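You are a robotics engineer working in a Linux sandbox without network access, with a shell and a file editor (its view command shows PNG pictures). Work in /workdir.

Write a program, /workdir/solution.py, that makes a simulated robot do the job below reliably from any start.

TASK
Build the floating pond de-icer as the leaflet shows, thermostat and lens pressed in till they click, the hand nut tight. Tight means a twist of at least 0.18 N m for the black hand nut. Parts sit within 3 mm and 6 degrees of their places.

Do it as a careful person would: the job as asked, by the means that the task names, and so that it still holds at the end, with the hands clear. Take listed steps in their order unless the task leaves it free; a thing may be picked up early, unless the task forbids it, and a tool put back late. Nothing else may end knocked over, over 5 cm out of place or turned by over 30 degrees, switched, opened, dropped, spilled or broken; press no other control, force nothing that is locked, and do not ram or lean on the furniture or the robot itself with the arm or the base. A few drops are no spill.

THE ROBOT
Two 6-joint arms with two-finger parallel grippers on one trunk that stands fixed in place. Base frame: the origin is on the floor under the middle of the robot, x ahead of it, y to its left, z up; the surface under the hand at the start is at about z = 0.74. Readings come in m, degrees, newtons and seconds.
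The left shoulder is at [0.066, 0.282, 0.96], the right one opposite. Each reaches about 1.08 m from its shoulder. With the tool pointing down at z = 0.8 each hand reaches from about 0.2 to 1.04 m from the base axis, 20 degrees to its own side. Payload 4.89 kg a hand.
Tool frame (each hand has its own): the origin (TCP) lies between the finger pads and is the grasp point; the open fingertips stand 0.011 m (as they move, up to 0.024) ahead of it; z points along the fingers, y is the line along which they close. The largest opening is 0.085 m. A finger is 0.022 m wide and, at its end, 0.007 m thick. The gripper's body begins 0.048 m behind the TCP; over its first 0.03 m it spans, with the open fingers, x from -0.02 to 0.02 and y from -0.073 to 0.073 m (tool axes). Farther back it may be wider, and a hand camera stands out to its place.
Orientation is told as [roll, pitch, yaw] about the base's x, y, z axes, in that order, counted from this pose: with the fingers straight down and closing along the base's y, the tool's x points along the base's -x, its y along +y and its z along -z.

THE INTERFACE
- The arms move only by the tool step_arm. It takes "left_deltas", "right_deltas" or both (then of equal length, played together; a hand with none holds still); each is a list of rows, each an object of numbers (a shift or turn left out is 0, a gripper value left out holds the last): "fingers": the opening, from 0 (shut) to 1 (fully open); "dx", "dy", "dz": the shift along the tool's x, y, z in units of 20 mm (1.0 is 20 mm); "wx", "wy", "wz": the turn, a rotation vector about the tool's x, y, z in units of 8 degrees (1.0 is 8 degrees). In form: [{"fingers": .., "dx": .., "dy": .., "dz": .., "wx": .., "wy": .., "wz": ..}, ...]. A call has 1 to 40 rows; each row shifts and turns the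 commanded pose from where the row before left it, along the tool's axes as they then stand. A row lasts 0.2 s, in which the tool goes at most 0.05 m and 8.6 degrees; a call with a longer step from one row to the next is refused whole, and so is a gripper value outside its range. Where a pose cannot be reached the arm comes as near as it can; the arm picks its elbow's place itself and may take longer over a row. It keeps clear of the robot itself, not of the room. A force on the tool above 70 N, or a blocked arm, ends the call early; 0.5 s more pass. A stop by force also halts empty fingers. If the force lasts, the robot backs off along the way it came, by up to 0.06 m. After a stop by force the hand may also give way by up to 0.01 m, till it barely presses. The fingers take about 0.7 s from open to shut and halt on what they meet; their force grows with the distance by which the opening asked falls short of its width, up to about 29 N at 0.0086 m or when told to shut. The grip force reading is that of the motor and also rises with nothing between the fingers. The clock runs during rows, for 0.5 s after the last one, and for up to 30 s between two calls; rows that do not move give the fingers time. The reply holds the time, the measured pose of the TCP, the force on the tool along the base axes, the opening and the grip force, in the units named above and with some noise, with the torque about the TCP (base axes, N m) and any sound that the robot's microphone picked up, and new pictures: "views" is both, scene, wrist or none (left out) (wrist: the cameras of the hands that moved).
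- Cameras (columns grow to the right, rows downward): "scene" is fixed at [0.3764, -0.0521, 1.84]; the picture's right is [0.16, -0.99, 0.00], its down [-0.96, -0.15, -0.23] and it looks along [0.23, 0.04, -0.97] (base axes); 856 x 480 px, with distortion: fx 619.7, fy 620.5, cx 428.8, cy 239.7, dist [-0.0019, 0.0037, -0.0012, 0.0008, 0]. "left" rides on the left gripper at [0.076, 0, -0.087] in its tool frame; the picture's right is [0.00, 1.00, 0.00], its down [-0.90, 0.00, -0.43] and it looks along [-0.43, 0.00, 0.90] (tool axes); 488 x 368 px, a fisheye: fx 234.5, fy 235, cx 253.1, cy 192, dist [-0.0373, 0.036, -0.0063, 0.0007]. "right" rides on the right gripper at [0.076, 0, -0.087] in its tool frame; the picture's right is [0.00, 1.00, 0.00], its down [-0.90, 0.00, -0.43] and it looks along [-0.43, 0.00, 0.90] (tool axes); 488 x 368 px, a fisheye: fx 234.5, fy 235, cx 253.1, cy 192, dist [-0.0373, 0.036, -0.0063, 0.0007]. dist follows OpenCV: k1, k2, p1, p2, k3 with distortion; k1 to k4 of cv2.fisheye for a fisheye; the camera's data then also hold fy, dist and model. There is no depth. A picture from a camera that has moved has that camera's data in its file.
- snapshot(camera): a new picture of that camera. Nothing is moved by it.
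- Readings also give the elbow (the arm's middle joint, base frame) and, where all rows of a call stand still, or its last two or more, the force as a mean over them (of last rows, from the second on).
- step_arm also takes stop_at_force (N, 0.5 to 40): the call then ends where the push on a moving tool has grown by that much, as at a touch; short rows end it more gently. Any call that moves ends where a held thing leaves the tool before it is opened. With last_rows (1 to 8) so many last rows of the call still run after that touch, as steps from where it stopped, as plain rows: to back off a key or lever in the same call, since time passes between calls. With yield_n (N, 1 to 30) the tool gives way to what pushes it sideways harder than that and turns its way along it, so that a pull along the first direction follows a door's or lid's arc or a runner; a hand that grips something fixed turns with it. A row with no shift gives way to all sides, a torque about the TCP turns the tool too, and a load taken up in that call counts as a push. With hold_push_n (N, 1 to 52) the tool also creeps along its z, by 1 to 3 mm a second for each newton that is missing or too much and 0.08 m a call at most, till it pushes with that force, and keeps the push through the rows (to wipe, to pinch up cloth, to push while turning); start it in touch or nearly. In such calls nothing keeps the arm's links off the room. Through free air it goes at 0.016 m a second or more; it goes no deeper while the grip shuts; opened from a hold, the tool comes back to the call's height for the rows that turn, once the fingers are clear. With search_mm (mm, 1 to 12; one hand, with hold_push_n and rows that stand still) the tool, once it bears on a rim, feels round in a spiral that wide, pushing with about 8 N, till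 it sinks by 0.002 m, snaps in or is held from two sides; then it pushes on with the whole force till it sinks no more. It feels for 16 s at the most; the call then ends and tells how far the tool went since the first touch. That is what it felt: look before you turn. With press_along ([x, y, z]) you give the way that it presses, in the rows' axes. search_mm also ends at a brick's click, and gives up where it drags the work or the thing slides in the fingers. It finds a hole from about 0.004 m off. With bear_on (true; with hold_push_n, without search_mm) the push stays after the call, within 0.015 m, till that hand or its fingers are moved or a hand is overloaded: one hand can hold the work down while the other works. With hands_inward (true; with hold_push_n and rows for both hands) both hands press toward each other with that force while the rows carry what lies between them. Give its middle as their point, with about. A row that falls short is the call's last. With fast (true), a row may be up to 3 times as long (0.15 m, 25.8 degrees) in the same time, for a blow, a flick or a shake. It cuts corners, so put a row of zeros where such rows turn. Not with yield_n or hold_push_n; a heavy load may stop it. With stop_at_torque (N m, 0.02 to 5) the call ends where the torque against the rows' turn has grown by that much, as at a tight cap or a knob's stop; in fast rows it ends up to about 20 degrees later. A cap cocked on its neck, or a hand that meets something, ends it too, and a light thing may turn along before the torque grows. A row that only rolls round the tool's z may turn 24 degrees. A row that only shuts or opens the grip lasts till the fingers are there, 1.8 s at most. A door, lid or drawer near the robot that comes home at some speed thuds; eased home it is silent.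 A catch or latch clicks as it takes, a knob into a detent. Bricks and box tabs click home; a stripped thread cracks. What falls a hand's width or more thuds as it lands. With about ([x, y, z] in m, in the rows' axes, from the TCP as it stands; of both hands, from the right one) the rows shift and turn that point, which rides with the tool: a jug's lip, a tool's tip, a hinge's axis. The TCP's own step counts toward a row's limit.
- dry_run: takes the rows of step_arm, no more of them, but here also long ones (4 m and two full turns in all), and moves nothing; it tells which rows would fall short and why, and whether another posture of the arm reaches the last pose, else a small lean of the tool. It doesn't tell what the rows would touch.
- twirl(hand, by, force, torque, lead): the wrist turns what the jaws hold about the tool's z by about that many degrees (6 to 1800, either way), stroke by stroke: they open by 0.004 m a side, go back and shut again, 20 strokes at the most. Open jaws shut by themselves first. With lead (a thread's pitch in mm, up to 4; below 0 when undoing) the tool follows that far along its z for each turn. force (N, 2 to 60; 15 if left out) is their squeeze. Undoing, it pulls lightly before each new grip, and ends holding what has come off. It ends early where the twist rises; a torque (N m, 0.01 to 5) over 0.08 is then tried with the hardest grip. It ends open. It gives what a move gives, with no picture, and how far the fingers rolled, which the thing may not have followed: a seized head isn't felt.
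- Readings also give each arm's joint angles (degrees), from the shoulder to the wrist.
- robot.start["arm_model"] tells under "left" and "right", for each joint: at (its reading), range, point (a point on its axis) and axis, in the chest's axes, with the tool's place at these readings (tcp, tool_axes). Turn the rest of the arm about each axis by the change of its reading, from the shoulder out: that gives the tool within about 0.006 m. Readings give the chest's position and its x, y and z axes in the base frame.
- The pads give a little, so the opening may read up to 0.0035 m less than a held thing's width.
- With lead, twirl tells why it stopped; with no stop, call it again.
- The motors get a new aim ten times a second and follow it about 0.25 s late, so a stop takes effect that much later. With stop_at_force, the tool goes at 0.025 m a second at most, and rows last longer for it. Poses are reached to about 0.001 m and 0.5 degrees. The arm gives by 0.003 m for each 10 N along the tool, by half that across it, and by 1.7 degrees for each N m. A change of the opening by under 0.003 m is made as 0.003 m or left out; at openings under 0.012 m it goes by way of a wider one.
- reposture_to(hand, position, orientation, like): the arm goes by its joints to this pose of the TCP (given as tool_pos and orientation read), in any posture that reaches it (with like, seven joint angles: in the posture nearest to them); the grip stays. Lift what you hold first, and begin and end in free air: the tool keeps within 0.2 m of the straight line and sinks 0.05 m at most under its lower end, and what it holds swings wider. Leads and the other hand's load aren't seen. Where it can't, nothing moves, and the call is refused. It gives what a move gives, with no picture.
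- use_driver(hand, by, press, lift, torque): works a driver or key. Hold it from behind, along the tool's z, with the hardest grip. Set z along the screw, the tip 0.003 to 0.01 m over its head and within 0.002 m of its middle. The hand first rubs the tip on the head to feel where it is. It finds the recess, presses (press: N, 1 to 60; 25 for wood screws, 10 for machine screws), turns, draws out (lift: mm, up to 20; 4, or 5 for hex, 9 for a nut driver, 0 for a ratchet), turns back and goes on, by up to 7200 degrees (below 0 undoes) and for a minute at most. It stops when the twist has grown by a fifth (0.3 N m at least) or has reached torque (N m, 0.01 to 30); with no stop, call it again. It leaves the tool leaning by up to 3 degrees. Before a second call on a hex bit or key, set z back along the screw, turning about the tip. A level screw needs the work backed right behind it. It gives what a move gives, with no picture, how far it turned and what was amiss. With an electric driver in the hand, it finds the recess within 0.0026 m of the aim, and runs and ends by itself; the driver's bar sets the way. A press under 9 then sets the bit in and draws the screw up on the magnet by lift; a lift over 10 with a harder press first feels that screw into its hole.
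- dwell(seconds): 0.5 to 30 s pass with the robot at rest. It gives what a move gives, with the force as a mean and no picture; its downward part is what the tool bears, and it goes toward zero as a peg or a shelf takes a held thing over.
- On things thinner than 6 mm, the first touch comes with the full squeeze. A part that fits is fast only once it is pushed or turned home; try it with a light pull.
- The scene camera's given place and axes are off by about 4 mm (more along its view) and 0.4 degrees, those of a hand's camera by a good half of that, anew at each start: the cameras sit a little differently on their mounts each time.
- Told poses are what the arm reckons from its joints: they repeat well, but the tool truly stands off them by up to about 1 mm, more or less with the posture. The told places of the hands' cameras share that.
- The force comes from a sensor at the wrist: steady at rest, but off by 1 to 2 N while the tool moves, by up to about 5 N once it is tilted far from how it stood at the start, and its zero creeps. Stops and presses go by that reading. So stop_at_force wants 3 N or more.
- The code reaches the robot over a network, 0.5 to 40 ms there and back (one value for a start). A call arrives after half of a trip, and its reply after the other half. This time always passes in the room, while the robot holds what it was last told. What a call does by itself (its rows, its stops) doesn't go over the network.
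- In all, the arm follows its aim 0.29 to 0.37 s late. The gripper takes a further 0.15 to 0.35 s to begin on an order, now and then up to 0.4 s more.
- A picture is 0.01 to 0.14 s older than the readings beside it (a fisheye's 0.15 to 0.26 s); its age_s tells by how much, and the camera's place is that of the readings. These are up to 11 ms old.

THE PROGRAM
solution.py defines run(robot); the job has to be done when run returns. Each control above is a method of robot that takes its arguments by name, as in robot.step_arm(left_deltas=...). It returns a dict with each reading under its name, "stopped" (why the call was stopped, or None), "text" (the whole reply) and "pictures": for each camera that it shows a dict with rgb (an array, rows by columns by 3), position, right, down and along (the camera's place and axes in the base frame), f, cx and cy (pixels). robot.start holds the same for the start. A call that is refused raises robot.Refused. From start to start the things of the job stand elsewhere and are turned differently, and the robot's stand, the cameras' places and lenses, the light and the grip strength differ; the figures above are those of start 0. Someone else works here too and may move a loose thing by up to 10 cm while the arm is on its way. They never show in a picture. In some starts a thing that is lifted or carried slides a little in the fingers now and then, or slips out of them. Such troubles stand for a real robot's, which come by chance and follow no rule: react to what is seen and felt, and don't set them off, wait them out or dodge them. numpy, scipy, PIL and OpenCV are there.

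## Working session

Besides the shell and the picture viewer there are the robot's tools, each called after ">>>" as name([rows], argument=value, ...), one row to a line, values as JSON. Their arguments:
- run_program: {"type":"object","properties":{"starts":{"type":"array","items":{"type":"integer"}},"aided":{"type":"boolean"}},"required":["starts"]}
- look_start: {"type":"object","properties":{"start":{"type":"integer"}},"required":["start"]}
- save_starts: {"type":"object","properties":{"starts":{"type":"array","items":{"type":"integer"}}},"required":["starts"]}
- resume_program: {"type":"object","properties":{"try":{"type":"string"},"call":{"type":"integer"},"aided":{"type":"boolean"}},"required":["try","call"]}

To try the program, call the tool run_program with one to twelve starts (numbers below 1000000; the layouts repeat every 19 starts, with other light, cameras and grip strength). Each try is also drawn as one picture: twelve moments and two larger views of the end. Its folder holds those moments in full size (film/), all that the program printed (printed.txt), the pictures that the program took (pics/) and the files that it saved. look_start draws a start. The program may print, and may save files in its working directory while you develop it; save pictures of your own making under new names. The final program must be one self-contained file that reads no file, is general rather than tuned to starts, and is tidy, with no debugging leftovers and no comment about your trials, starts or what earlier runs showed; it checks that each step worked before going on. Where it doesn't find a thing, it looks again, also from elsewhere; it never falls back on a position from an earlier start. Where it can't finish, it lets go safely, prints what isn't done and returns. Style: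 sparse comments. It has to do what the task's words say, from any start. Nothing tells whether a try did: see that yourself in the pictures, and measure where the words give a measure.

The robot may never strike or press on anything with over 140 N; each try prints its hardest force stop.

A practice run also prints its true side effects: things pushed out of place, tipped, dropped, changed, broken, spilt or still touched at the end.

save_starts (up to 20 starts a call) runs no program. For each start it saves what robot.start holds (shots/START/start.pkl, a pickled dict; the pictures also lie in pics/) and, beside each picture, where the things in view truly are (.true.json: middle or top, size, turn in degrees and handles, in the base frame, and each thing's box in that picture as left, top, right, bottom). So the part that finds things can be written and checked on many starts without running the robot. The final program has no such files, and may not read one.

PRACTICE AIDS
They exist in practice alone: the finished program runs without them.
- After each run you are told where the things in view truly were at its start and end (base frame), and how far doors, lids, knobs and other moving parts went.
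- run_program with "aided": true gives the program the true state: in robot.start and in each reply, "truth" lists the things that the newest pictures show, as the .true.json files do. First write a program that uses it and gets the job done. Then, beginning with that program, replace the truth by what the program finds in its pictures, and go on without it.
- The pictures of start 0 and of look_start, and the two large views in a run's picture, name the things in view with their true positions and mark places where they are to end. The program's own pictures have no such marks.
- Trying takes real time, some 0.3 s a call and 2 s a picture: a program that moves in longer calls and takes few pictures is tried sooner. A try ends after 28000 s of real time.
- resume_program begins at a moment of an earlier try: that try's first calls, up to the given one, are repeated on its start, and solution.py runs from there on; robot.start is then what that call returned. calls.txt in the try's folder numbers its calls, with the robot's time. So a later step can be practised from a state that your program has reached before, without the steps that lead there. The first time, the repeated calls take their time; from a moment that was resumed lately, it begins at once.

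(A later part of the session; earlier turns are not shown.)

```bash
cd /workdir && cat src/h_job.py; cat dev/log.py; python3 dev/stats.py 23
```

```text
# ---------------------------------------------------------------- the job

# the part that a part is aimed at, and the heights over its seat (mm) at which the aim is checked
STATIONS = {
    'element': ('guard', (97, 14)), 'thermostat': ('element', (16,)), 'float': ('element', ()),
    'cover': ('element', (38, 16)), 'nut': ('cover', (20,)), 'lens': ('cover', (12,)),
}
# how high over its seat (mm) a part stops when it has found its way in, and how much higher it may read
ENTRIES = {'element': (0, 4.5), 'thermostat': (0, 4.5), 'float': (0, 8), 'cover': (0, 4.5), 'nut': (7.5, 4), 'lens': (0, 4.5)}
HOPS = [(0, 0)] * 2 + [(r * math.cos(a), r * math.sin(a)) for r, count in ((1.0, 4), (2.0, 8))
                       for a in np.arange(count) * 2 * np.pi / count]
WORK_TOP, LIFT = 0.105, 0.045
NUT_PITCH, NUT_TWIST = 1.25 * MM, 0.28


class Job(Handler):
    def __init__(self, robot):
        super().__init__(robot)
        self.refused, self.hand = robot.Refused, self.arms[1]
        self.undone, self.setbacks = list(ORDER), collections.Counter()

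    def build(self):
        self.attempt(self.survey, ORDER)
        self.attempt(self.set_out)
        for name in ORDER:
            self.attempt(self.install, name)
            self.undone.remove(name)

    def attempt(self, step, *arguments):
        for count in range(16):
            try:
                if count:
                    self.recover()
                return step(*arguments)
            except (Setback, self.refused) as setback:
                print(f'Trying again: {setback}.')
                self.setbacks[type(setback)] += 1
                if self.setbacks[Blocked] > 2 or self.setbacks[Missing] > 2:
                    raise Unfinished(setback) from setback
                if isinstance(setback, Blocked):
                    self.arms[0].wall -= 0.02
        raise Unfinished('a step keeps failing')

    def leave(self):
        """Puts down what is still held and takes the hands away."""
        for _ in range(3):
            try:
                self.recover()
                for arm in self.arms:
                    self.park(arm)
                return
            except (Setback, Unfinished, self.refused) as trouble:
                print(f'Clearing away: {trouble}.')

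    def install(self, name):
        if name == 'guard':
            return self.settle_in()
        if name not in self.bench.built:
            self.mount(name)
        if name in PLUGS:
            self.click(name)
        elif name == 'float':
            self.centre_float()
        elif name == 'nut':
            self.fasten()

    def set_out(self):
        """Puts the guard where both hands work on it with ease."""
        arm = self.locate('guard')
        if not arm.calibrated:
            self.bench.places['guard'] = self.calibrate(arm, self.bench.places['guard'])
        if not self.relocate(arm, 'guard'):
            self.make_room('guard')
            raise Setback('the guard was hemmed in')

    def settle_in(self):
        bench = self.bench
        self.locate('guard')
        for arm in self.arms:
            if not arm.calibrated:
                bench.places['guard'] = self.calibrate(arm, bench.places['guard'])
        bench.work = bench.places.pop('guard')
        bench.built.append('guard')

    # ------------------------------------------------------------ seeing the work and the held part

    def fit_work(self, arm, view, part, fit, **options):
        """Fits a mounted part in this view and updates the work's pose. Returns whether it fitted."""
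        bench = self.bench
        bodies = bench.bodies(part) + ([(SHAPES[arm.load], arm.held())] if arm.load else [])
        pose, match = fit(view, part, bench.seat(part), bodies, **options)
        if match > MATCH:
            bench.work = pose @ inv(SEATS[part])
        return match > MATCH

    def facing(self, arm, point):
        """The tool at this point, pointing down and in line with the work."""
        tool = tool_at(point, heading(self.bench.work[:3, 0]))
        return tool if abs(arm.posture(tool).roll) < 150 else tool @ turn('z', 180)

    def find_work(self, arm, part):
        """Looks at the work past the empty hand, following it if it has moved. Returns the view."""
        bench = self.bench
        for _ in range(3):
            self.travel(arm, arm.within(self.facing(arm, bench.work[:3, 3] + (0, 0, 0.16)) @ shift(-0.05)), 0.06)
            view = arm.look()
            if self.fit_work(arm, view, part, fit_turned, favour=0.04):
                return view
            rim = 'float' if 'float' in bench.built else 'guard'
            pose, _ = search([view], SHAPES[rim], poses_round(bench.seat(rim), bench.work, x=(111, 3), y=(111, 3)))
            bench.work = pose @ inv(SEATS[rim])
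        raise Setback('the work is not where it was')

    def fit_hold(self, arm, view):
        """Refines how the part sits in the fingers; one that has slid far has to be gripped anew."""
        name, pose = arm.load, arm.held()
        frame = arm.pose @ shift(z=tip_reach(arm.opening) - 6 * MM)
        if name in PLUGS:
            outline = Outline(view, name, pose)
            loose, rating = outline.climb(pose, frame, [0, 0.5, 1.5, 0, 0, 0])
            sunk = pose[2, 3] - loose[2, 3]
            pose = loose if sunk > 1.8 * MM else raised(loose, sunk)
            firm = rating > 0.75 * outline.full and abs(frame[2, 3] - 6 * MM - loose[2, 3]) < 4.5 * MM
        else:
            shape, free = SHAPES[name], name != 'float'
            pose, _ = search([view], shape, poses_round(pose, frame, x=(3, 1), y=(free, 1), rz=(17.5 * free, 2.5)))
            pose, _ = refine([view], shape, pose, frame, [2, free, 0, 0, 0, 3 * free])
            loose, match = refine([view], shape, pose, frame, [3, 1, 5, 2, 3, 3 * free], reaches=(5, 4, 3, 2, 1.5))
            firm = match > 0.42 and pose[2, 3] - loose[2, 3] < 4.5 * MM and angle_between(loose[:3, 2], pose[:3, 2]) < 5
        if not firm:
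            raise Setback(f'the {name} has slid in the fingers')
        arm.grasp = arm.grasp._replace(hold=inv(arm.pose) @ pose)

    # ------------------------------------------------------------ getting at a part

    def fetch(self, name):
        """Takes a part in the grasp that mounts it. Returns the arm."""
        for _ in range(6):
            try:
                arm = self.locate(name)
            except Missing:
                self.move_work()
                arm = self.locate(name)
            pose = self.bench.places[name]
            if upright(pose) and (grasp := self.mounting_grasp(arm, name, pose)):
                self.pick(arm, name, grasp)
                return arm
            if not self.relocate(arm, name):
                self.make_room(name)
        raise Setback(f'the {name} cannot be taken upright')

    def make_room(self, name):
        """Moves the nearest neighbour away from a part that no hand gets at."""
        bench = self.bench
        gaps = [(apart(pose, bench.places[name]) - radius_of(other), other) for other, pose in bench.things(name)]
        for gap, other in sorted(gaps):
            if gap < radius_of(name) + 0.1:
                if other in bench.built:
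                    return self.move_work()
                if self.relocate(self.locate(other), other):
                    return
        raise Unfinished(f'the {name} is out of reach')

    def way_for_work(self):
        """A clear shift that takes the lifted work to another free spot."""
        bench = self.bench
        cloud = apply(raised(bench.work, LIFT), BULKS['guard'].cloud())
        for spot in bench.free_spots('work', (0.56, 0), 0.1):
            way = np.r_[spot - bench.work[:2, 3], 0]
            if (np.linalg.norm(way) > 0.12 and spot[0] < 0.72 and abs(spot[1]) < 0.21
                    and all(bench.clear(cloud + t * way, 0.004, 'work') for t in np.linspace(0.1, 1, 10))):
                return shift(*way)
        raise Unfinished('there is no room to move the work')

    def move_work(self):
        """Lifts the work by its stud, or by its nut, away from what lies against or under it."""
        arm, bench = self.hand, self.bench
        self.find_work(arm, next(name for name in KEYED[::-1] if name in bench.built))
        height, opening = (0.117, 0.05) if 'nut' in bench.built else (0.112, 0.03)
        tool, way = self.facing(arm, bench.work[:3, 3] + (0, 0, height)), self.way_for_work()
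        arm.move(at_least(tool, 0.16), opening=opening)
        if arm.feel(tool, 5, 0.004):
            raise Setback('the hand met something on its way to the stud')
        arm.grip(0)
        try:
            arm.move(raised(tool, LIFT), raised(way @ tool, LIFT), speed=0.015)
        finally:
            bench.work = shift(*(arm.pose - tool)[:2, 3]) @ bench.work
            arm.feel(raised(arm.aim, tool[2, 3] - arm.aim[2, 3] - 0.004), 4.5)
            arm.grip(opening)
        arm.move(at_least(arm.aim, 0.16), speed=0.015)
        if bench.built[-1] == 'float':
            self.centre_float()

    # ------------------------------------------------------------ putting a part on

    def aim_at_seat(self, arm, offset=(0, 0)):
        """The tool pose that seats the held part."""
        seat = self.bench.seat(arm.load) @ shift(*np.multiply(offset, MM))
        if arm.load not in KEYED:
            seat = seat @ turn('z', split(self.facing(arm, seat[:3, 3]))[1] - split(arm.grasp.tool(seat))[1])
        return arm.grasp.tool(seat)

    def over_seat(self, arm):
        """The same, but so high that the part passes over the work even if it slides."""
        bottom = SEATS[arm.load][2, 3] + BULKS[arm.load].cloud()[:, 2].min()
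        return raised(self.aim_at_seat(arm), WORK_TOP + (SAG if arm.load in ('element', 'float') else 0.012) - bottom)

    def gap(self, arm):
        """How high the held part stands over its seat."""
        if not arm.holds():
            raise Setback(f'the {arm.load} has left the fingers')
        return arm.held()[2, 3] - self.bench.seat(arm.load)[2, 3]

    def bring(self, arm):
        """Carries the held part low to the side of the work, and checks the grip before it goes over it."""
        work, radius = self.bench.work[:2, 3], radius_of(arm.load)
        way = arm.held()[:2, 3] - work
        wish = work + way / np.linalg.norm(way) * (radius_of('float') + radius + 0.05)
        pose = self.aim_at_seat(arm) @ arm.grasp.hold
        if (goal := self.on_table(arm, self.bench.free_spots(arm.load, wish, radius + 0.02)[:30], pose)) is not None:
            self.carry(arm, goal)
            self.fit_hold(arm, arm.look())

    def line_up(self, arm, part):
        """Takes the held part over its seat, by way of a place from which the camera sees past it."""
        aside = shift(-0.075 * (radius_of(arm.load) > 0.03), 1.7 * arm.grasp.hold[1, 3] * (arm.load == 'float'))
        self.travel(arm, arm.within(self.over_seat(arm) @ aside))
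        view = arm.look()
        self.fit_hold(arm, view)
        if not self.fit_work(arm, view, part, fit_level, twist=5):
            raise Setback('the work has moved')
        arm.move(self.over_seat(arm), speed=0.02)

    def lower(self, arm, end, slack, beyond):
        """Feels the held part down to a height over its seat (mm), aiming anew and aside where it catches."""
        entering = arm.load in PLUGS and end == 0
        for offset in HOPS:
            view = arm.look()
            self.fit_hold(arm, view)
            if arm.load not in ('float', 'cover'):
                self.fit_work(arm, view, STATIONS[arm.load][0], fit_level, span=2, twist=2.5 * (arm.load == 'element'))
            goal = self.aim_at_seat(arm, offset)
            arm.move(raised(goal, self.gap(arm)), speed=0.01)
            arm.feel(raised(goal, (end - beyond) * MM), 4.5, 0.001 if entering else 0.002)
            for force in (10, 16) if entering else ():
                if self.gap(arm) > 3 * MM:
                    arm.feel(raised(arm.aim, -0.016), force, 0.001)
            if self.gap(arm) < (end + slack) * MM:
                return
            arm.move(raised(arm.aim, 0.004), speed=0.01)
        raise Setback(f'the {arm.load} does not go down')

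    def mount(self, name):
        part, heights = STATIONS[name]
        self.find_work(self.hand, part)
        arm = self.hand = self.fetch(name)
        self.bring(arm)
        self.line_up(arm, part)
        arm.heard = ''
        for height in heights:
            self.lower(arm, height, 2.5, 0)
        self.lower(arm, *ENTRIES[name], 6)
        self.release(arm)

    def release(self, arm):
        self.bench.built.append(arm.load)
        arm.grip(arm.grasp.width + (0.008 if arm.load == 'float' else 0.014))
        arm.load = None
        arm.move(at_least(arm.aim, 0.16), speed=0.015)

    def astray(self, name):
        """Takes a part that is not at its seat for a loose one again."""
        self.bench.built.remove(name)
        self.bench.places[name] = placed(*self.bench.seat(name)[:2, 3])
        return Setback(f'the {name} is not at its seat')

    # ------------------------------------------------------------ making it fast

    def centre_float(self):
        """Measures how the float lies on the guard and shifts it till it is centred."""
        arm, bench = self.hand, self.bench
        for _ in range(4):
            view = self.find_work(arm, 'element')
            seat = bench.seat('float')
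            pose, match = fit_level(view, 'float', seat, bench.bodies('float'), 8)
            if match < MATCH:
                raise self.astray('float')
            if apart(pose, seat) < 1.8 * MM:
                return
            error = pose[:3, 3] - seat[:3, 3]
            tool = self.facing(arm, pose[:3, 3]) @ shift(0, -arm.grasp.hold[1, 3], -arm.grasp.hold[2, 3])
            arm.move(at_least(tool, 0.16), opening=0.056)
            if arm.feel(tool, 5, 0.004):
                raise Setback('the hand met something on its way to the float')
            arm.grip(0)
            tool = shift(*-error) @ arm.aim
            arm.move(raised(arm.aim, 0.004), raised(tool, 0.004), speed=0.005)
            arm.feel(raised(tool, -0.01), 4.5)
            arm.grip(0.053)
            arm.move(at_least(arm.aim, 0.16), speed=0.015)
        raise Setback('the float does not stay centred')

    def touch(self, arm, point):
        """Brings the shut fingertips down on a point. Returns the tool's pose for that point."""
        goal = self.facing(arm, point + (0, 0, tip_reach(0)))
        arm.move(at_least(goal, 0.16), opening=0)
        arm.move(raised(goal, 0.014), speed=0.015)
        arm.feel(raised(goal, -0.008), 5, 0.001)
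        return goal

    def click(self, name):
        """Presses a plug home with the shut fingertips."""
        arm, bench = self.hand, self.bench
        view = self.find_work(arm, STATIONS[name][0])
        top = raised(bench.seat(name), SMALLS[name].length / 2)
        if shows_at(view, SMALLS[name].paints[0], top, 0.004) < 0.6:
            raise self.astray(name)
        goal = self.touch(arm, top[:3, 3])
        for force, step in ((18, 0.001), (28, 0.001), (40, 0.001), (40, 0.003)):
            arm.feel(raised(arm.aim, -0.026), force, step)
            if 'snap' in arm.heard:
                break
        gap = arm.pose[2, 3] - goal[2, 3]
        arm.move(at_least(goal, 0.16), speed=0.015)
        if abs(gap) > 2.5 * MM:
            raise Setback(f'the {name} is not home')

    def nut_rise(self, arm):
        """Feels how high the nut stands over the cover's hub."""
        self.find_work(arm, 'cover')
        goal = self.touch(arm, self.bench.work[:3, 3] + (0, 0, WORK_TOP))
        rise = arm.pose[2, 3] - goal[2, 3]
        arm.move(at_least(goal, 0.16), speed=0.015)
        if rise < -2.5 * MM:
            raise self.astray('nut')
        return rise

    def nut_tool(self, arm, rise, roll):
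        """The tool pose on the nut, with the wrist at this roll."""
        tool = tool_at(self.bench.seat('nut')[:3, 3] + (0, 0, rise + 21 * MM), 0)
        return tool @ turn('z', arm.posture(tool).roll - roll)

    def reach_nut(self, arm, rise, roll):
        arm.move(at_least(self.nut_tool(arm, rise, roll), 0.16), opening=0.044)
        if arm.feel(self.nut_tool(arm, rise, roll), 5, 0.003):
            raise Setback('the hand met something on its way to the nut')

    def stroke(self, arm, rise, roll, degrees, rate, torque):
        """One turn of the nut with the wrist. Returns whether the twist ended it."""
        arm.spin(self.nut_tool(arm, rise, roll))
        arm.grip(0)
        if abs(arm.opening - 0.033) > 0.004:
            arm.grip(0.05)
            raise Setback('the nut is not in the grip')
        pressed = raised(arm.aim, -2 * MM)
        arm.play([pressed])
        stopped = arm.play([pressed @ turn('z', a) for a in np.arange(rate, degrees + 0.1, rate)], stop_at_torque=torque)
        arm.grip(0.044)
        return bool(stopped) and 'torque' in stopped

    def run_down(self, arm, rise):
        self.reach_nut(arm, rise, 150)
        for left in np.arange(rise, -1.5 * MM, -NUT_PITCH * 300 / 360):
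            if self.stroke(arm, max(left, 0.0), 150, 300, 15, 0.1):
                break
        arm.move(at_least(arm.aim, 0.16), speed=0.015)

    def resting_pose(self, helper):
        """Shut fingertips on the float, leaning away from the nut."""
        rest = tool_at(self.bench.work[:3, 3] + (0, helper.sign * 0.07, 0.069), -helper.sign * 90, -45)
        return rest @ shift(-0.011, 0, -tip_reach(0))

    def tighten(self, arm):
        """One hand holds the work down by the float while the other turns the nut. Returns whether it is tight."""
        if not self.other(arm).reaches(self.resting_pose(self.other(arm))):
            arm = self.other(arm)
        self.find_work(arm, 'cover')
        helper = self.other(arm)
        rest = self.resting_pose(helper)
        helper.move(raised(rest, 0.1), raised(rest, 0.015), opening=0)
        if not helper.feel(raised(rest, -0.008), 4, 0.002):
            raise Setback('the float is not under the helping hand')
        helper.play([raised(helper.aim, -k * MM) for k in (2, 4, 6, 8)])
        self.reach_nut(arm, 0, 30)
        tight = any(self.stroke(arm, 0, 30, 60, 1.5, NUT_TWIST) for _ in range(8))
        arm.move(at_least(arm.aim, 0.16), speed=0.015)
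        helper.move(raised(rest, 0.1), speed=0.01)
        return tight

    def fasten(self):
        arm = self.hand
        if (rise := self.nut_rise(arm)) > 1 * MM:
            self.run_down(arm, rise)
        if not self.tighten(arm) or self.nut_rise(arm) > 2 * MM:
            raise Setback('the nut is not tight on the cover')


def run(robot):
    job = Job(robot)
    try:
        job.build()
    except Unfinished as trouble:
        print(f'Not done: {", ".join(job.undone)} ({trouble}).')
    job.leave()

# ======== practice-only logging layer ========
import pickle, time, traceback
LOG=[]; STATE={'clock':0,'truth':{},'n':0}
def fmt(p):
    return f"({p[0,3]*1000:.1f},{p[1,3]*1000:.1f},{(p[2,3]-TABLE)*1000:.1f}) yaw {heading(footing(p)[:3,0]):.1f} tilt {angle_between(p[:3,2],[0,0,1]):.1f}"
def fs(p):
    s=step_of(p); return str(np.round(np.r_[s[:3]*1000,np.degrees(s[3:])],1).tolist())
TRACE=[]
def say(*a): TRACE.append(' '.join([f"{STATE['clock']:7.1f}",*map(str,a)]))
def tr(name):
    t=STATE['truth'].get(name)
    if not t: return ''
    c=t['centre']; yaw=t['yaw'] if t['tilt']>45 and name in PLUGS else wrap(t['yaw']+90)
    return f" | true ({c[0]*1000:.0f},{c[1]*1000:.0f},{(c[2]-TABLE)*1000:.0f}) yaw {yaw:.0f} tilt {t['tilt']}"
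import re
def short(t):
    t=re.sub(r'stopped in row (\d+) \(\w+ hand\): ',r'r\1 ',t)
    return re.sub('the (force on the tool changed by as much|torque grew by the amount).*','ok',t)[:300]
class Spy:
    def __init__(s,r): s._r=r
    def __getattr__(s,k):
        a=getattr(s._r,k)
        if k not in ('step_arm','snapshot'): return a
        def f(**kw):
            r=a(**kw); STATE['n']+=1; STATE['clock']=r.get('clock',STATE['clock']); STATE['reply']=r
            if k=='snapshot':
                STATE['truth']={}
                for t in r.get('truth') or []:
                    for n in ORDER:
                        if t['name'].endswith(n): STATE['truth'][n]=t
            else:
                ex=[l for l in r['text'].split('\n') if not l.startswith(('left','right','chest','clock','stopped in row'))]
                side='left' if 'left_deltas' in kw else 'right'
                if r['stopped'] or ex: say(f"   >> #{STATE['n']}",side,{q:v for q,v in kw.items() if 'deltas' not in q},short(r['stopped'] or ''),ex,'z %.1f'%((r[side+'_tool_pos'][2]-TABLE)*1000),'F',r[side+'_force'],'Tz',r[side+'_wrist_torque'][2],'w',r[side+'_grip_width'])
            return r
        return f
def dump():
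    pickle.dump(LOG,open('log.pkl','wb')); open('trace.txt','w').write('\n'.join(TRACE)+'\n')
_look=Arm.look
def look(self):
    v=_look(self); v.index=len(LOG)
    LOG.append((f"#{STATE['n']}",dict(png=cv2.imencode('.png',v.rgb)[1],told=v.told,corr=v.correction.copy(),focal=v.focal,centre=v.centre,dist=v.dist,riders=[self.pose],opening=self.opening,wood=v.wood,side=self.side,truth=STATE['truth'],load=self.load,hold=self.grasp.hold if self.load else None,things=JOB[0].bench.things()),[]))
    STATE['view']=v
    return v
Arm.look=look
def note(v,name,pose): LOG[v.index][2].append((name,pose))
_fl=fit_level
def fit_level(view,name,pose,bodies=(),span=4,twist=0):
    p,m=_fl(view,name,pose,bodies,span,twist); note(view,name,p)
    say(f'  v{view.index} fit',name,fmt(p),f'm {m:.2f} moved {apart(p,pose)*1000:.1f}',tr(name)); return p,m
_fp=fit_plug
def fit_plug(view,name,pose,*a):
    p,q=_fp(view,name,pose,*a); note(view,name,p)
    o=Outline(view,name,p,True); l=o.rate(p)-o.settle(p@FLIP,1)[1]
    say(f'  v{view.index} plug',name,fmt(p),f'q {q:.2f} lead {l:.1f}',tr(name)); return p,q
def wrap_method(cls,name,after=None,before=True):
    old=getattr(cls,name)
    def new(self,*a,**k):
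        if before: say(name,f"#{STATE['n']}",*[x.side if isinstance(x,Arm) else x if isinstance(x,(str,int,float)) else fmt(x) if isinstance(x,np.ndarray) else '' for x in a])
        r=old(self,*a,**k)
        if after: after(self,r,*a,**k)
        return r
    setattr(cls,name,new)
for n in ('mount','relocate','put','recover','click','run_down','tighten','set_out','settle_in','find_work','bring','line_up','release','centre_float','glance','move_work','make_room'):
    if hasattr(Job,n): wrap_method(Job,n)
wrap_method(Job,'survey',lambda s,r,*a:say('  ',s.bench.low,s.bench.leaflet is not None and fmt(s.bench.leaflet),{n:np.round(p[:2,3],3).tolist() for n,p in s.bench.places.items()}))
wrap_method(Job,'calibrate',lambda s,r,arm,g:say('  corr',np.round(arm.correction*np.array([1000]*3+[57.3]*3),2),fmt(r)))
wrap_method(Job,'pick',lambda s,r,arm,n,g:say('  picked',fmt(arm.pose@FLIP),'w',arm.opening))
def _st(s,r,arm,n):
    p=s.bench.places[n]
    if n in PLUGS: note(STATE['view'],n,p); say(f"  v{STATE['view'].index} study",n,fmt(p),'doubt %.1f'%r,tr(n))
wrap_method(Job,'study',_st,False)
wrap_method(Job,'lower',lambda s,r,arm,*a,**k:say('  lowered gap %.1f'%(s.gap(arm)*1000)),False)
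wrap_method(Job,'nut_rise',lambda s,r,arm,*a,**k:say('  nut rise %.1f'%(r*1000)),False)
_fh=Job.fit_hold
def fit_hold(self,arm,view,*a,**k):
    h=arm.held()
    try: r=_fh(self,arm,view,*a,**k)
    except Setback: note(view,arm.load,h); say(f'  v{view.index} hold',arm.load,'[failed]',fmt(h),tr(arm.load)); raise
    p=arm.held(); note(view,arm.load,p)
    F=arm.pose@shift(z=tip_reach(arm.opening)-6*MM)
    say(f'  v{view.index} hold',arm.load,fs(inv(F)@p@inv(h)@F),fmt(p),tr(arm.load)); return r
Job.fit_hold=fit_hold
JOB=[]; NOTES=[]
import builtins
def print(*a):
    t=' '.join(map(str,a)); say('!!',t); builtins.print(f"{STATE['clock']:.0f}",t[-330:])
_init=Job.__init__
def init(self,robot): _init(self,robot); JOB.append(self)
Job.__init__=init
_run=run
def run(robot):
    try: _run(Spy(robot))
    except Exception: print(traceback.format_exc())
    finally:
        builtins.print('END %.0f s, cpu %.0f calls %d views %d'%(STATE['clock'],time.process_time(),STATE['n'],len(LOG))); dump()
fit cover err                n=103 med   0.85 best   0.20 worst 1.86@23:77/116 1.78@23:72/92 1.75@23:77/115 1.75@23:79/72
fit cover m                  n=103 med   0.70 best   0.90 worst 0.48@23:81/90 0.50@23:75/84 0.51@23:71/85 0.51@23:75/83
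fit cover work err           n= 95 med   1.04 best   0.20 worst 2.26@23:71/68 2.00@23:74/75 1.94@23:72/75 1.87@23:74/76
fit cover work m             n= 95 med   0.80 best   0.93 worst 0.44@23:71/88 0.44@23:75/85 0.45@23:81/91 0.61@23:74/91
fit element err              n= 88 med   0.90 best   0.14 worst 2.50@23:79/18 2.38@23:79/19 2.12@23:79/40 2.04@23:74/25
fit element m                n= 88 med   0.76 best   0.92 worst 0.51@23:71/56 0.54@23:81/59 0.56@23:74/63 0.58@23:81/51
fit element work err         n= 82 med   0.91 best   0.10 worst 2.24@23:79/17 2.12@23:71/25 2.01@23:74/36 1.90@23:79/47
fit element work m           n= 82 med   0.78 best   0.93 worst 0.44@23:81/53 0.46@23:75/48 0.49@23:81/54 0.52@23:75/47
fit float err                n= 27 med   1.93 best   0.41 worst 77.40@23:79/46 2.89@23:72/53 2.87@23:76/46 2.75@23:74/53
fit float m                  n= 27 med   0.67 best   0.82 worst 0.08@23:79/46 0.52@23:75/43 0.53@23:81/49 0.57@23:53/46
fit float work err           n= 26 med   0.84 best   0.00 worst 1.84@23:72/57 1.66@23:75/41 1.43@23:72/51 1.43@23:75/47
fit float work m             n= 26 med   0.86 best   0.95 worst 0.74@23:81/53 0.76@23:75/47 0.80@23:71/50 0.80@23:80/51
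fit guard err                n=125 med   1.12 best   0.10 worst 61.59@23:74/12 5.96@23:77/11 5.91@23:77/12 5.34@23:53/5
fit guard m                  n=125 med   0.66 best   0.76 worst 0.13@23:74/12 0.39@23:71/12 0.41@23:79/5 0.46@23:53/5
fit guard work err           n= 14 med   0.83 best   0.22 worst 1.36@23:72/17 1.33@23:74/22 1.20@23:71/16 1.06@23:78/16
fit guard work m             n= 14 med   0.71 best   0.75 worst 0.60@23:71/16 0.65@23:81/22 0.66@23:74/22 0.66@23:75/17
fit nut err                  n= 44 med   0.97 best   0.14 worst 1.87@23:76/69 1.66@23:79/68 1.65@23:81/66 1.61@23:76/68
fit nut m                    n= 44 med   0.72 best   0.80 worst 0.52@23:53/80 0.53@23:53/77 0.58@23:53/78 0.58@23:53/83
fit nut work err             n= 16 med   1.03 best   0.57 worst 1.55@23:79/66 1.39@23:76/61 1.36@23:71/61 1.30@23:53/75
fit nut work m               n= 16 med   0.79 best   0.84 worst 0.66@23:53/70 0.66@23:74/68 0.73@23:77/95 0.76@23:71/61
gap cover                    n= 12 med   0.30 best   0.20 worst 0.50@23:75 0.50@23:77 0.40@23:74 0.40@23:76
gap element                  n= 12 med   0.10 best  -0.30 worst 1.70@23:73 0.50@23:75 0.20@23:72 0.10@23:53
gap float                    n= 12 med   0.10 best  -0.20 worst 3.10@23:74 2.60@23:81 2.10@23:78 0.20@23:75
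gap lens                     n= 12 med   1.60 best   0.40 worst 1.80@23:71 1.70@23:53 1.70@23:75 1.60@23:73
gap nut                      n= 12 med   7.35 best   7.20 worst 8.00@23:73 7.60@23:76 7.60@23:77 7.50@23:80
gap thermostat               n= 12 med   1.00 best  -1.00 worst 2.50@23:72 1.30@23:73 1.30@23:75 1.20@23:76
hold cover err               n= 61 med   1.08 best   0.00 worst 1.82@23:74/65 1.82@23:72/62 1.64@23:79/63 1.63@23:74/62
hold element err             n= 64 med   1.10 best   0.14 worst 2.10@23:79/22 1.96@23:71/23 1.94@23:74/26 1.93@23:74/28
hold float err               n= 37 med   1.20 best   0.00 worst 2.43@23:79/53 2.40@23:72/49 2.22@23:74/55 2.19@23:74/56
hold lens err                n= 49 med   1.30 best   0.45 worst 2.20@23:72/92 2.00@23:75/83 1.94@23:72/91 1.94@23:79/90
hold nut err                 n= 51 med   1.30 best   0.14 worst 2.66@23:72/73 2.46@23:72/74 1.97@23:72/71 1.94@23:72/72
hold thermostat err          n= 48 med   1.43 best   0.61 worst 2.51@23:77/65 2.30@23:77/63 2.25@23:77/64 2.10@23:72/41
plug lens err                n= 78 med   0.85 best   0.14 worst 1.82@23:79/82 1.82@23:75/69 1.77@23:53/95 1.71@23:73/113
plug lens lead               n= 26 med   2.60 best   7.10 worst 0.00@23:81/84 0.20@23:74/83 0.70@23:76/86 1.10@23:53/100
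plug lens lead lying         n= 48 med   3.90 best   5.80 worst 1.60@23:72/83 2.00@23:81/79 2.10@23:75/73 2.30@23:73/78
plug lens q                  n= 78 med   0.98 best   1.00 worst 0.95@23:72/79 0.96@23:79/81 0.97@23:53/95 0.97@23:72/87
plug thermostat err          n= 74 med   0.99 best   0.22 worst 2.60@23:76/31 2.11@23:72/36 2.08@23:72/28 2.06@23:80/32
plug thermostat lead         n= 28 med 287.45 best 327.80 worst 242.80@23:74/41 243.50@23:75/31 249.20@23:81/37 251.00@23:80/35
plug thermostat lead lying   n= 46 med 123.45 best 154.20 worst 82.40@23:72/33 93.80@23:72/32 104.30@23:74/33 104.80@23:53/31
plug thermostat q            n= 74 med   1.20 best   1.36 worst 0.93@23:75/31 0.94@23:74/41 0.94@23:80/35 0.95@23:53/34
study lens err               n= 78 med   1.04 best   0.14 worst 2.47@23:71/75 2.06@23:80/76 1.92@23:73/80 1.91@23:75/80
study thermostat err         n= 74 med   0.97 best   0.10 worst 2.26@23:72/38 2.16@23:72/39 2.12@23:77/61 1.75@23:77/42
```

```bash
cd /workdir && ls; ls -d runs/* | tail -3; ls runs/*023*/ | head -30; D=$(ls -d runs/*023*); ls $D/*80*; grep -n -i "cover" $D/*80*/trace.txt | cut -c1-220 | head -60
```

```text
dev
pics
runs
shots
solution.py
src
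start0
runs/023_start79
runs/023_start80
runs/023_start81
runs/023_start53/:
calls.txt
film
film.png
log.pkl
pics
printed.txt
solution.py
trace.txt

runs/023_start71/:
calls.txt
film
film.png
log.pkl
pics
printed.txt
solution.py
trace.txt

runs/023_start72/:
calls.txt
film
film.png
log.pkl
pics
printed.txt
solution.py
trace.txt

runs/023_start53:
calls.txt
film
film.png
log.pkl
pics
printed.txt
solution.py
trace.txt

runs/023_start71:
calls.txt
film
film.png
log.pkl
pics
printed.txt
solution.py
trace.txt

runs/023_start72:
calls.txt
film
film.png
log.pkl
pics
printed.txt
solution.py
trace.txt

runs/023_start73:
calls.txt
film
film.png
log.pkl
pics
printed.txt
solution.py
trace.txt

runs/023_start74:
calls.txt
film
film.png
log.pkl
pics
printed.txt
solution.py
trace.txt

runs/023_start75:
calls.txt
film
film.png
log.pkl
pics
printed.txt
solution.py
trace.txt

runs/023_start76:
calls.txt
film
film.png
log.pkl
pics
printed.txt
solution.py
trace.txt

runs/023_start77:
calls.txt
film
film.png
log.pkl
pics
printed.txt
solution.py
trace.txt

runs/023_start78:
calls.txt
film
film.png
log.pkl
pics
printed.txt
solution.py
trace.txt

runs/023_start79:
calls.txt
film
film.png
log.pkl
pics
printed.txt
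solution.py
trace.txt

runs/023_start80:
calls.txt
film
film.png
log.pkl
pics
printed.txt
solution.py
trace.txtls: cannot access 'runs/023_start81/*80*': No such file or directory
grep: runs/023_start53: Is a directory
grep: runs/023_start71: Is a directory
grep: runs/023_start72: Is a directory
grep: runs/023_start73: Is a directory
grep: runs/023_start74: Is a directory
grep: runs/023_start75: Is a directory
grep: runs/023_start76: Is a directory
grep: runs/023_start77: Is a directory
grep: runs/023_start78: Is a directory
grep: runs/023_start79: Is a directory
grep: runs/023_start80: Is a directory
grep: runs/023_start81/*80*/trace.txt: No such file or directory
```

```bash
cd /workdir && for s in 80 78; do echo == $s; grep -n -E "cover|element|tighten|run_down|torque|snap" runs/023_start$s/trace.txt | cut -c1-200 | tail -62; cat runs/023_start$s/printed.txt | tail -12; done
```

```text
== 80
29:  112.0   v20 fit element (590.1,-33.9,0.0) yaw 91.0 tilt 0.0 m 0.74 moved 0.2  | true (590,-35,34) yaw 91 tilt 0
32:  121.3   v21 hold element [0.3, 1.1, -0.0, -0.0, 0.0, 0.2] (597.6,-44.2,35.3) yaw -3.2 tilt 0.4  | true (597,-45,70) yaw -3 tilt 0
34:  125.0   v22 hold element [0.2, 0.1, -0.0, -0.0, 0.0, 0.2] (574.9,117.2,131.1) yaw -3.4 tilt 0.3  | true (575,116,165) yaw -3 tilt 0
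36:  127.7   v23 hold element [0.0, -0.1, -0.0, -0.0, 0.0, -0.1] (500.5,120.7,130.7) yaw -3.2 tilt 0.1  | true (500,120,165) yaw -3 tilt 0
39:  132.2   v24 hold element [-0.0, 0.2, -0.0, -0.0, 0.0, 0.0] (500.2,120.8,107.6) yaw -3.7 tilt 0.0  | true (500,120,142) yaw -4 tilt 0
42:  142.4   v25 hold element [-0.2, -0.5, -0.0, -0.0, 0.0, -0.0] (500.3,120.0,23.9) yaw -4.2 tilt 0.0  | true (500,119,58) yaw -4 tilt 0
48:  150.7 find_work #73 right element
49:  152.9   v26 fit element (500.7,120.4,10.0) yaw -4.3 tilt 0.0 m 0.84 moved 0.4  | true (501,119,44) yaw -4 tilt 0
79:  246.8 line_up #121 right element
81:  251.4   v40 fit element (501.0,119.8,10.0) yaw -4.2 tilt 0.0 m 0.88 moved 0.6  | true (501,119,44) yaw -4 tilt 0
83:  252.8   v41 fit element (500.9,120.0,10.0) yaw -4.2 tilt 0.0 m 0.87 moved 0.2  | true (501,119,44) yaw -4 tilt 0
86:  262.9   v42 fit element (500.8,120.1,10.0) yaw -4.2 tilt 0.0 m 0.68 moved 0.2  | true (501,119,44) yaw -4 tilt 0
91:  272.6 find_work #132 right element
92:  275.6   v43 fit element (500.4,120.6,10.0) yaw -4.3 tilt 0.0 m 0.78 moved 0.6  | true (501,119,44) yaw -4 tilt 0
95:  291.9    >> #139 right {'stop_at_force': 28} r16 ok ['heard: snap'] z 64.8 F [1.0, -0.2, 3.6] Tz -0.02 w 0.0
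97:  294.9 find_work #140 right element
98:  298.4   v44 fit element (501.0,120.7,10.0) yaw -4.8 tilt 0.0 m 0.78 moved 0.7  | true (501,120,44) yaw -5 tilt 0
107:  321.9 line_up #155 left element
109:  327.3   v49 fit element (500.7,120.0,10.0) yaw -4.4 tilt 0.0 m 0.74 moved 0.8  | true (501,120,44) yaw -5 tilt 0
115:  345.1 find_work #163 left element
116:  348.0   v51 fit element (500.9,119.5,10.0) yaw -6.2 tilt 0.0 m 0.60 moved 0.5  | true (501,120,44) yaw -5 tilt 0
118:  348.0 mount #165 cover
119:  348.0 find_work #165 left element
120:  350.2   v52 fit element (500.6,119.2,10.0) yaw -5.6 tilt 0.0 m 0.61 moved 0.4  | true (501,120,44) yaw -5 tilt 0
121:  350.2 glance #167 cover
122:  360.3   v53 fit cover (869.0,-220.1,0.0) yaw -111.8 tilt 0.0 m 0.86 moved 1.0  | true (869,-221,8) yaw -112 tilt 0
123:  360.3 pick #170 right cover 
124:  367.0   v54 fit cover (869.0,-220.8,0.0) yaw -111.8 tilt 0.0 m 0.83 moved 0.6  | true (869,-221,8) yaw -112 tilt 0
125:  371.2   v55 fit cover (868.7,-220.6,0.0) yaw -111.6 tilt 0.0 m 0.69 moved 0.3  | true (869,-221,8) yaw -112 tilt 0
128:  383.6   v56 hold cover [-1.0, 1.0, -0.0, -0.0, -0.0, 0.2] (645.3,-13.2,35.9) yaw -6.1 tilt 0.1  | true (645,-14,44) yaw -6 tilt 0
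129:  383.6 line_up #181 right element
130:  388.0   v57 hold cover [-0.1, -0.3, -0.0, -0.0, -0.0, -0.1] (574.6,110.9,118.0) yaw -5.4 tilt 0.1  | true (574,110,127) yaw -5 tilt 0
131:  388.0   v57 fit element (501.2,120.6,10.0) yaw -4.8 tilt 0.0 m 0.69 moved 1.6  | true (501,120,44) yaw -5 tilt 0
132:  390.7   v58 hold cover [0.3, 0.2, -0.0, -0.0, -0.0, 0.1] (500.5,120.0,118.1) yaw -5.1 tilt 0.1  | true (500,119,127) yaw -5 tilt 0
134:  393.9   v59 hold cover [-0.3, -0.0, -0.0, -0.0, -0.0, -0.1] (500.6,119.9,108.0) yaw -4.4 tilt 0.1  | true (500,119,116) yaw -4 tilt 0
136:  398.4   v60 hold cover [0.1, -0.4, -0.0, 0.0, -0.0, 0.1] (500.3,119.8,85.1) yaw -4.5 tilt 0.1  | true (500,119,93) yaw -4 tilt 0
141:  406.5 find_work #195 right cover
142:  408.8   v61 fit cover (500.7,121.0,68.7) yaw -4.5 tilt 0.0 m 0.89 moved 0.6  | true (501,120,77) yaw -4 tilt 0
151:  430.5 line_up #209 right cover
153:  435.2   v66 fit cover (500.8,120.7,68.7) yaw -4.6 tilt 0.0 m 0.79 moved 0.4  | true (501,120,77) yaw -4 tilt 0
155:  436.7   v67 fit cover (500.8,120.6,68.7) yaw -4.6 tilt 0.0 m 0.79 moved 0.0  | true (501,120,77) yaw -4 tilt 0
158:  440.1   v68 fit cover (500.9,120.7,68.7) yaw -4.6 tilt 0.0 m 0.73 moved 0.1  | true (501,120,77) yaw -4 tilt 0
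162:  447.5 find_work #220 right cover
163:  449.8   v69 fit cover (499.8,121.2,68.7) yaw -7.7 tilt 0.0 m 0.83 moved 1.0  | true (500,120,77) yaw -7 tilt 0
166:  457.4 run_down #226 right 0.007299999513452726
167:  571.1    >> #267 right {'stop_at_torque': 0.1} r6 ok [] z 116.9 F [1.6, 0.8, 0.5] Tz 0.0 w 0.0317
168:  574.6 tighten #269 right
169:  574.6 find_work #269 right cover
170:  581.1   v70 fit cover (499.7,123.1,68.7) yaw -10.5 tilt 0.0 m 0.84 moved 0.2  | true (500,122,77) yaw -10 tilt 0
172:  606.9    >> #280 right {'stop_at_torque': 0.28} r9 ok [] z 117.3 F [1.4, -0.5, 1.5] Tz -0.04 w 0.0332
173:  614.9 find_work #284 right cover
174:  624.2   v71 fit cover (499.5,123.5,68.7) yaw -10.8 tilt 0.0 m 0.79 moved 0.4  | true (499,122,77) yaw -11 tilt 0
178:  634.7 find_work #291 right cover
179:  637.4   v72 fit cover (499.2,123.4,68.7) yaw -11.0 tilt 0.0 m 0.83 moved 0.3  | true (499,122,77) yaw -11 tilt 0
209:  739.2 line_up #340 left cover
211:  743.9   v86 fit cover (499.6,121.5,68.7) yaw -11.4 tilt 0.0 m 0.67 moved 1.9  | true (499,122,77) yaw -11 tilt 0
213:  745.3   v87 fit cover (499.5,121.5,68.7) yaw -11.4 tilt 0.0 m 0.67 moved 0.1  | true (499,122,77) yaw -11 tilt 0
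216:  751.0   v88 fit cover (499.4,121.5,68.7) yaw -11.4 tilt 0.0 m 0.51 moved 0.2  | true (499,122,77) yaw -11 tilt 0
221:  759.6 find_work #351 left cover
222:  762.6   v89 fit cover (498.7,122.3,68.7) yaw -11.0 tilt 0.0 m 0.67 moved 1.4  | true (499,122,77) yaw -11 tilt 0
225:  776.7    >> #358 left {'stop_at_force': 28} r14 ok ['heard: snap'] z 120.0 F [-0.6, -0.5, 2.6] Tz 0.0 w 0.0
226:  778.9 recover #359
END 782 s, cpu 25 calls 360 views 90
== 78
32:  125.1   v20 hold element [-0.5, -0.1, -0.0, -0.0, 0.0, -0.2] (579.8,-187.1,34.8) yaw 1.4 tilt 0.1  | true (580,-186,69) yaw 1 tilt 0
34:  129.9   v21 hold element [0.1, 0.2, -0.0, 0.0, 0.0, 0.1] (636.0,0.3,129.9) yaw 1.3 tilt 0.1  | true (636,1,164) yaw 1 tilt 0
36:  132.6   v22 hold element [0.1, 0.1, -0.0, -0.0, 0.0, 0.0] (561.0,-0.5,129.6) yaw 1.2 tilt 0.1  | true (561,0,164) yaw 1 tilt 0
39:  137.0   v23 hold element [-0.1, -0.1, -0.0, 0.0, 0.0, -0.1] (560.9,-0.8,106.8) yaw 0.8 tilt 0.1  | true (561,0,141) yaw 0 tilt 0
42:  147.1   v24 hold element [0.1, -0.0, -0.0, -0.0, 0.0, 0.2] (560.9,0.1,23.0) yaw 0.7 tilt 0.1  | true (561,1,57) yaw 0 tilt 0
48:  154.8 find_work #72 right element
49:  156.8   v25 fit element (561.0,0.1,10.0) yaw 0.9 tilt 0.0 m 0.77 moved 0.3  | true (561,0,44) yaw 1 tilt 0
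69:  228.5 line_up #106 right element
71:  232.8   v35 fit element (561.7,-0.3,10.0) yaw 1.3 tilt 0.0 m 0.86 moved 0.8  | true (561,0,44) yaw 1 tilt 0
73:  234.2   v36 fit element (561.4,-0.3,10.0) yaw 1.3 tilt 0.0 m 0.82 moved 0.3  | true (561,0,44) yaw 1 tilt 0
76:  244.2   v37 fit element (561.6,-0.5,10.0) yaw 1.3 tilt 0.0 m 0.81 moved 0.3  | true (561,0,44) yaw 1 tilt 0
81:  254.3 find_work #117 right element
82:  257.5   v38 fit element (560.8,-0.0,10.0) yaw 0.7 tilt 0.0 m 0.82 moved 1.3  | true (561,0,44) yaw 1 tilt 0
84:  269.7    >> #123 right {'stop_at_force': 18} r11 ok ['heard: snap'] z 64.7 F [0.8, 0.1, 3.9] Tz 0.0 w 0.0
86:  272.8 find_work #124 right element
87:  276.0   v39 fit element (561.7,-0.0,10.0) yaw -0.0 tilt 0.0 m 0.81 moved 1.0  | true (561,0,44) yaw 0 tilt 0
96:  299.5 line_up #139 left element
98:  305.0   v44 fit element (561.9,-0.1,10.0) yaw 0.5 tilt 0.0 m 0.74 moved 0.3  | true (561,0,44) yaw 0 tilt 0
104:  322.3 find_work #147 left element
105:  325.3   v46 fit element (561.8,-0.7,10.0) yaw -0.1 tilt 0.0 m 0.60 moved 0.6  | true (561,0,44) yaw 0 tilt 0
107:  325.3 mount #149 cover
108:  325.3 find_work #149 left element
109:  327.5   v47 fit element (561.8,-0.3,10.0) yaw 0.2 tilt 0.0 m 0.68 moved 0.4  | true (561,0,44) yaw 0 tilt 0
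110:  327.5 glance #151 cover
111:  337.4   v48 fit cover (744.2,-230.5,0.0) yaw -172.2 tilt 0.0 m 0.84 moved 0.5  | true (744,-230,8) yaw -172 tilt 0
112:  337.4 pick #154 right cover 
113:  345.4   v49 fit cover (743.3,-230.3,0.0) yaw -172.4 tilt 0.0 m 0.78 moved 0.9  | true (744,-230,8) yaw -172 tilt 0
114:  349.6   v50 fit cover (743.6,-230.0,0.0) yaw -172.2 tilt 0.0 m 0.63 moved 0.3  | true (744,-230,8) yaw -172 tilt 0
117:  361.6   v51 hold cover [-1.3, -0.2, -0.0, -0.0, -0.0, 0.1] (685.0,-174.0,34.9) yaw 0.1 tilt 0.1  | true (685,-174,43) yaw 0 tilt 0
118:  361.6 line_up #164 right element
119:  366.4   v52 hold cover [0.1, 0.1, -0.0, -0.0, -0.0, 4.7] (634.1,18.6,116.3) yaw -4.7 tilt 0.2  | true (633,19,125) yaw -4 tilt 0
120:  366.4   v52 fit element (562.1,-0.4,10.0) yaw -1.1 tilt 0.0 m 0.69 moved 0.4  | true (561,0,44) yaw 0 tilt 0
121:  369.1   v53 hold cover [0.2, -0.2, -0.0, -0.0, -0.0, -0.1] (562.0,-0.8,116.5) yaw -1.0 tilt 0.3  | true (562,0,125) yaw 0 tilt 0
123:  372.1   v54 hold cover [-0.6, -0.3, -0.0, -0.0, 0.0, 0.3] (562.3,-0.9,106.0) yaw -1.0 tilt 0.3  | true (562,0,115) yaw 0 tilt 0
125:  376.3   v55 hold cover [0.4, 0.3, -0.0, -0.0, 0.0, 0.1] (561.3,-1.0,84.6) yaw -1.1 tilt 0.3  | true (561,0,93) yaw 0 tilt 0
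130:  384.1 find_work #178 right cover
131:  387.1   v56 fit cover (561.8,-0.2,68.7) yaw -2.0 tilt 0.0 m 0.83 moved 0.4  | true (562,1,77) yaw -2 tilt 0
149:  437.9 line_up #207 right cover
151:  442.6   v64 fit cover (562.3,-0.4,68.7) yaw -2.2 tilt 0.0 m 0.75 moved 0.5  | true (562,1,77) yaw -2 tilt 0
153:  444.0   v65 fit cover (562.4,-0.5,68.7) yaw -2.2 tilt 0.0 m 0.69 moved 0.1  | true (562,1,77) yaw -2 tilt 0
156:  447.6   v66 fit cover (562.7,0.1,68.7) yaw -2.2 tilt 0.0 m 0.75 moved 0.7  | true (562,1,77) yaw -2 tilt 0
159:  452.0   v67 fit cover (562.6,0.5,68.7) yaw -2.2 tilt 0.0 m 0.74 moved 0.4  | true (562,1,77) yaw -2 tilt 0
163:  459.2 find_work #222 right cover
164:  461.4   v68 fit cover (562.4,0.4,68.7) yaw -2.1 tilt 0.0 m 0.78 moved 0.2  | true (562,1,77) yaw -2 tilt 0
167:  469.5 run_down #228 right 0.0070999993121028115
168:  580.5    >> #269 right {'stop_at_torque': 0.1} r6 ok [] z 116.7 F [0.0, -0.4, 0.6] Tz -0.04 w 0.0336
169:  583.9 tighten #271 right
170:  583.9 find_work #271 right cover
171:  589.9   v69 fit cover (563.6,0.9,68.7) yaw -3.0 tilt 0.0 m 0.77 moved 1.0  | true (563,2,77) yaw -3 tilt 0
173:  614.5    >> #282 right {'stop_at_torque': 0.28} r8 ok [] z 117.0 F [0.3, 1.4, 1.5] Tz 0.07 w 0.0339
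174:  622.4 find_work #286 right cover
175:  631.4   v70 fit cover (563.5,1.1,68.7) yaw -2.9 tilt 0.0 m 0.75 moved 0.2  | true (563,2,77) yaw -3 tilt 0
179:  641.8 find_work #293 right cover
180:  644.4   v71 fit cover (563.6,0.9,68.7) yaw -2.8 tilt 0.0 m 0.77 moved 0.2  | true (563,2,77) yaw -3 tilt 0
210:  747.4 line_up #342 left cover
212:  752.1   v85 fit cover (563.9,0.8,68.7) yaw -2.5 tilt 0.0 m 0.69 moved 0.3  | true (563,2,77) yaw -3 tilt 0
214:  753.4   v86 fit cover (563.8,1.1,68.7) yaw -2.5 tilt 0.0 m 0.74 moved 0.3  | true (563,2,77) yaw -3 tilt 0
217:  759.0   v87 fit cover (563.9,1.1,68.7) yaw -2.5 tilt 0.0 m 0.53 moved 0.0  | true (563,2,77) yaw -3 tilt 0
222:  767.5 find_work #353 left cover
223:  770.8   v88 fit cover (563.5,1.1,68.7) yaw -3.4 tilt 0.0 m 0.69 moved 0.4  | true (563,2,77) yaw -3 tilt 0
225:  781.6    >> #359 left {'stop_at_force': 18} r11 ok ['heard: snap'] z 120.6 F [0.4, 0.1, 0.4] Tz 0.01 w 0.0
226:  783.8 recover #360
END 788 s, cpu 26 calls 361 views 89
```

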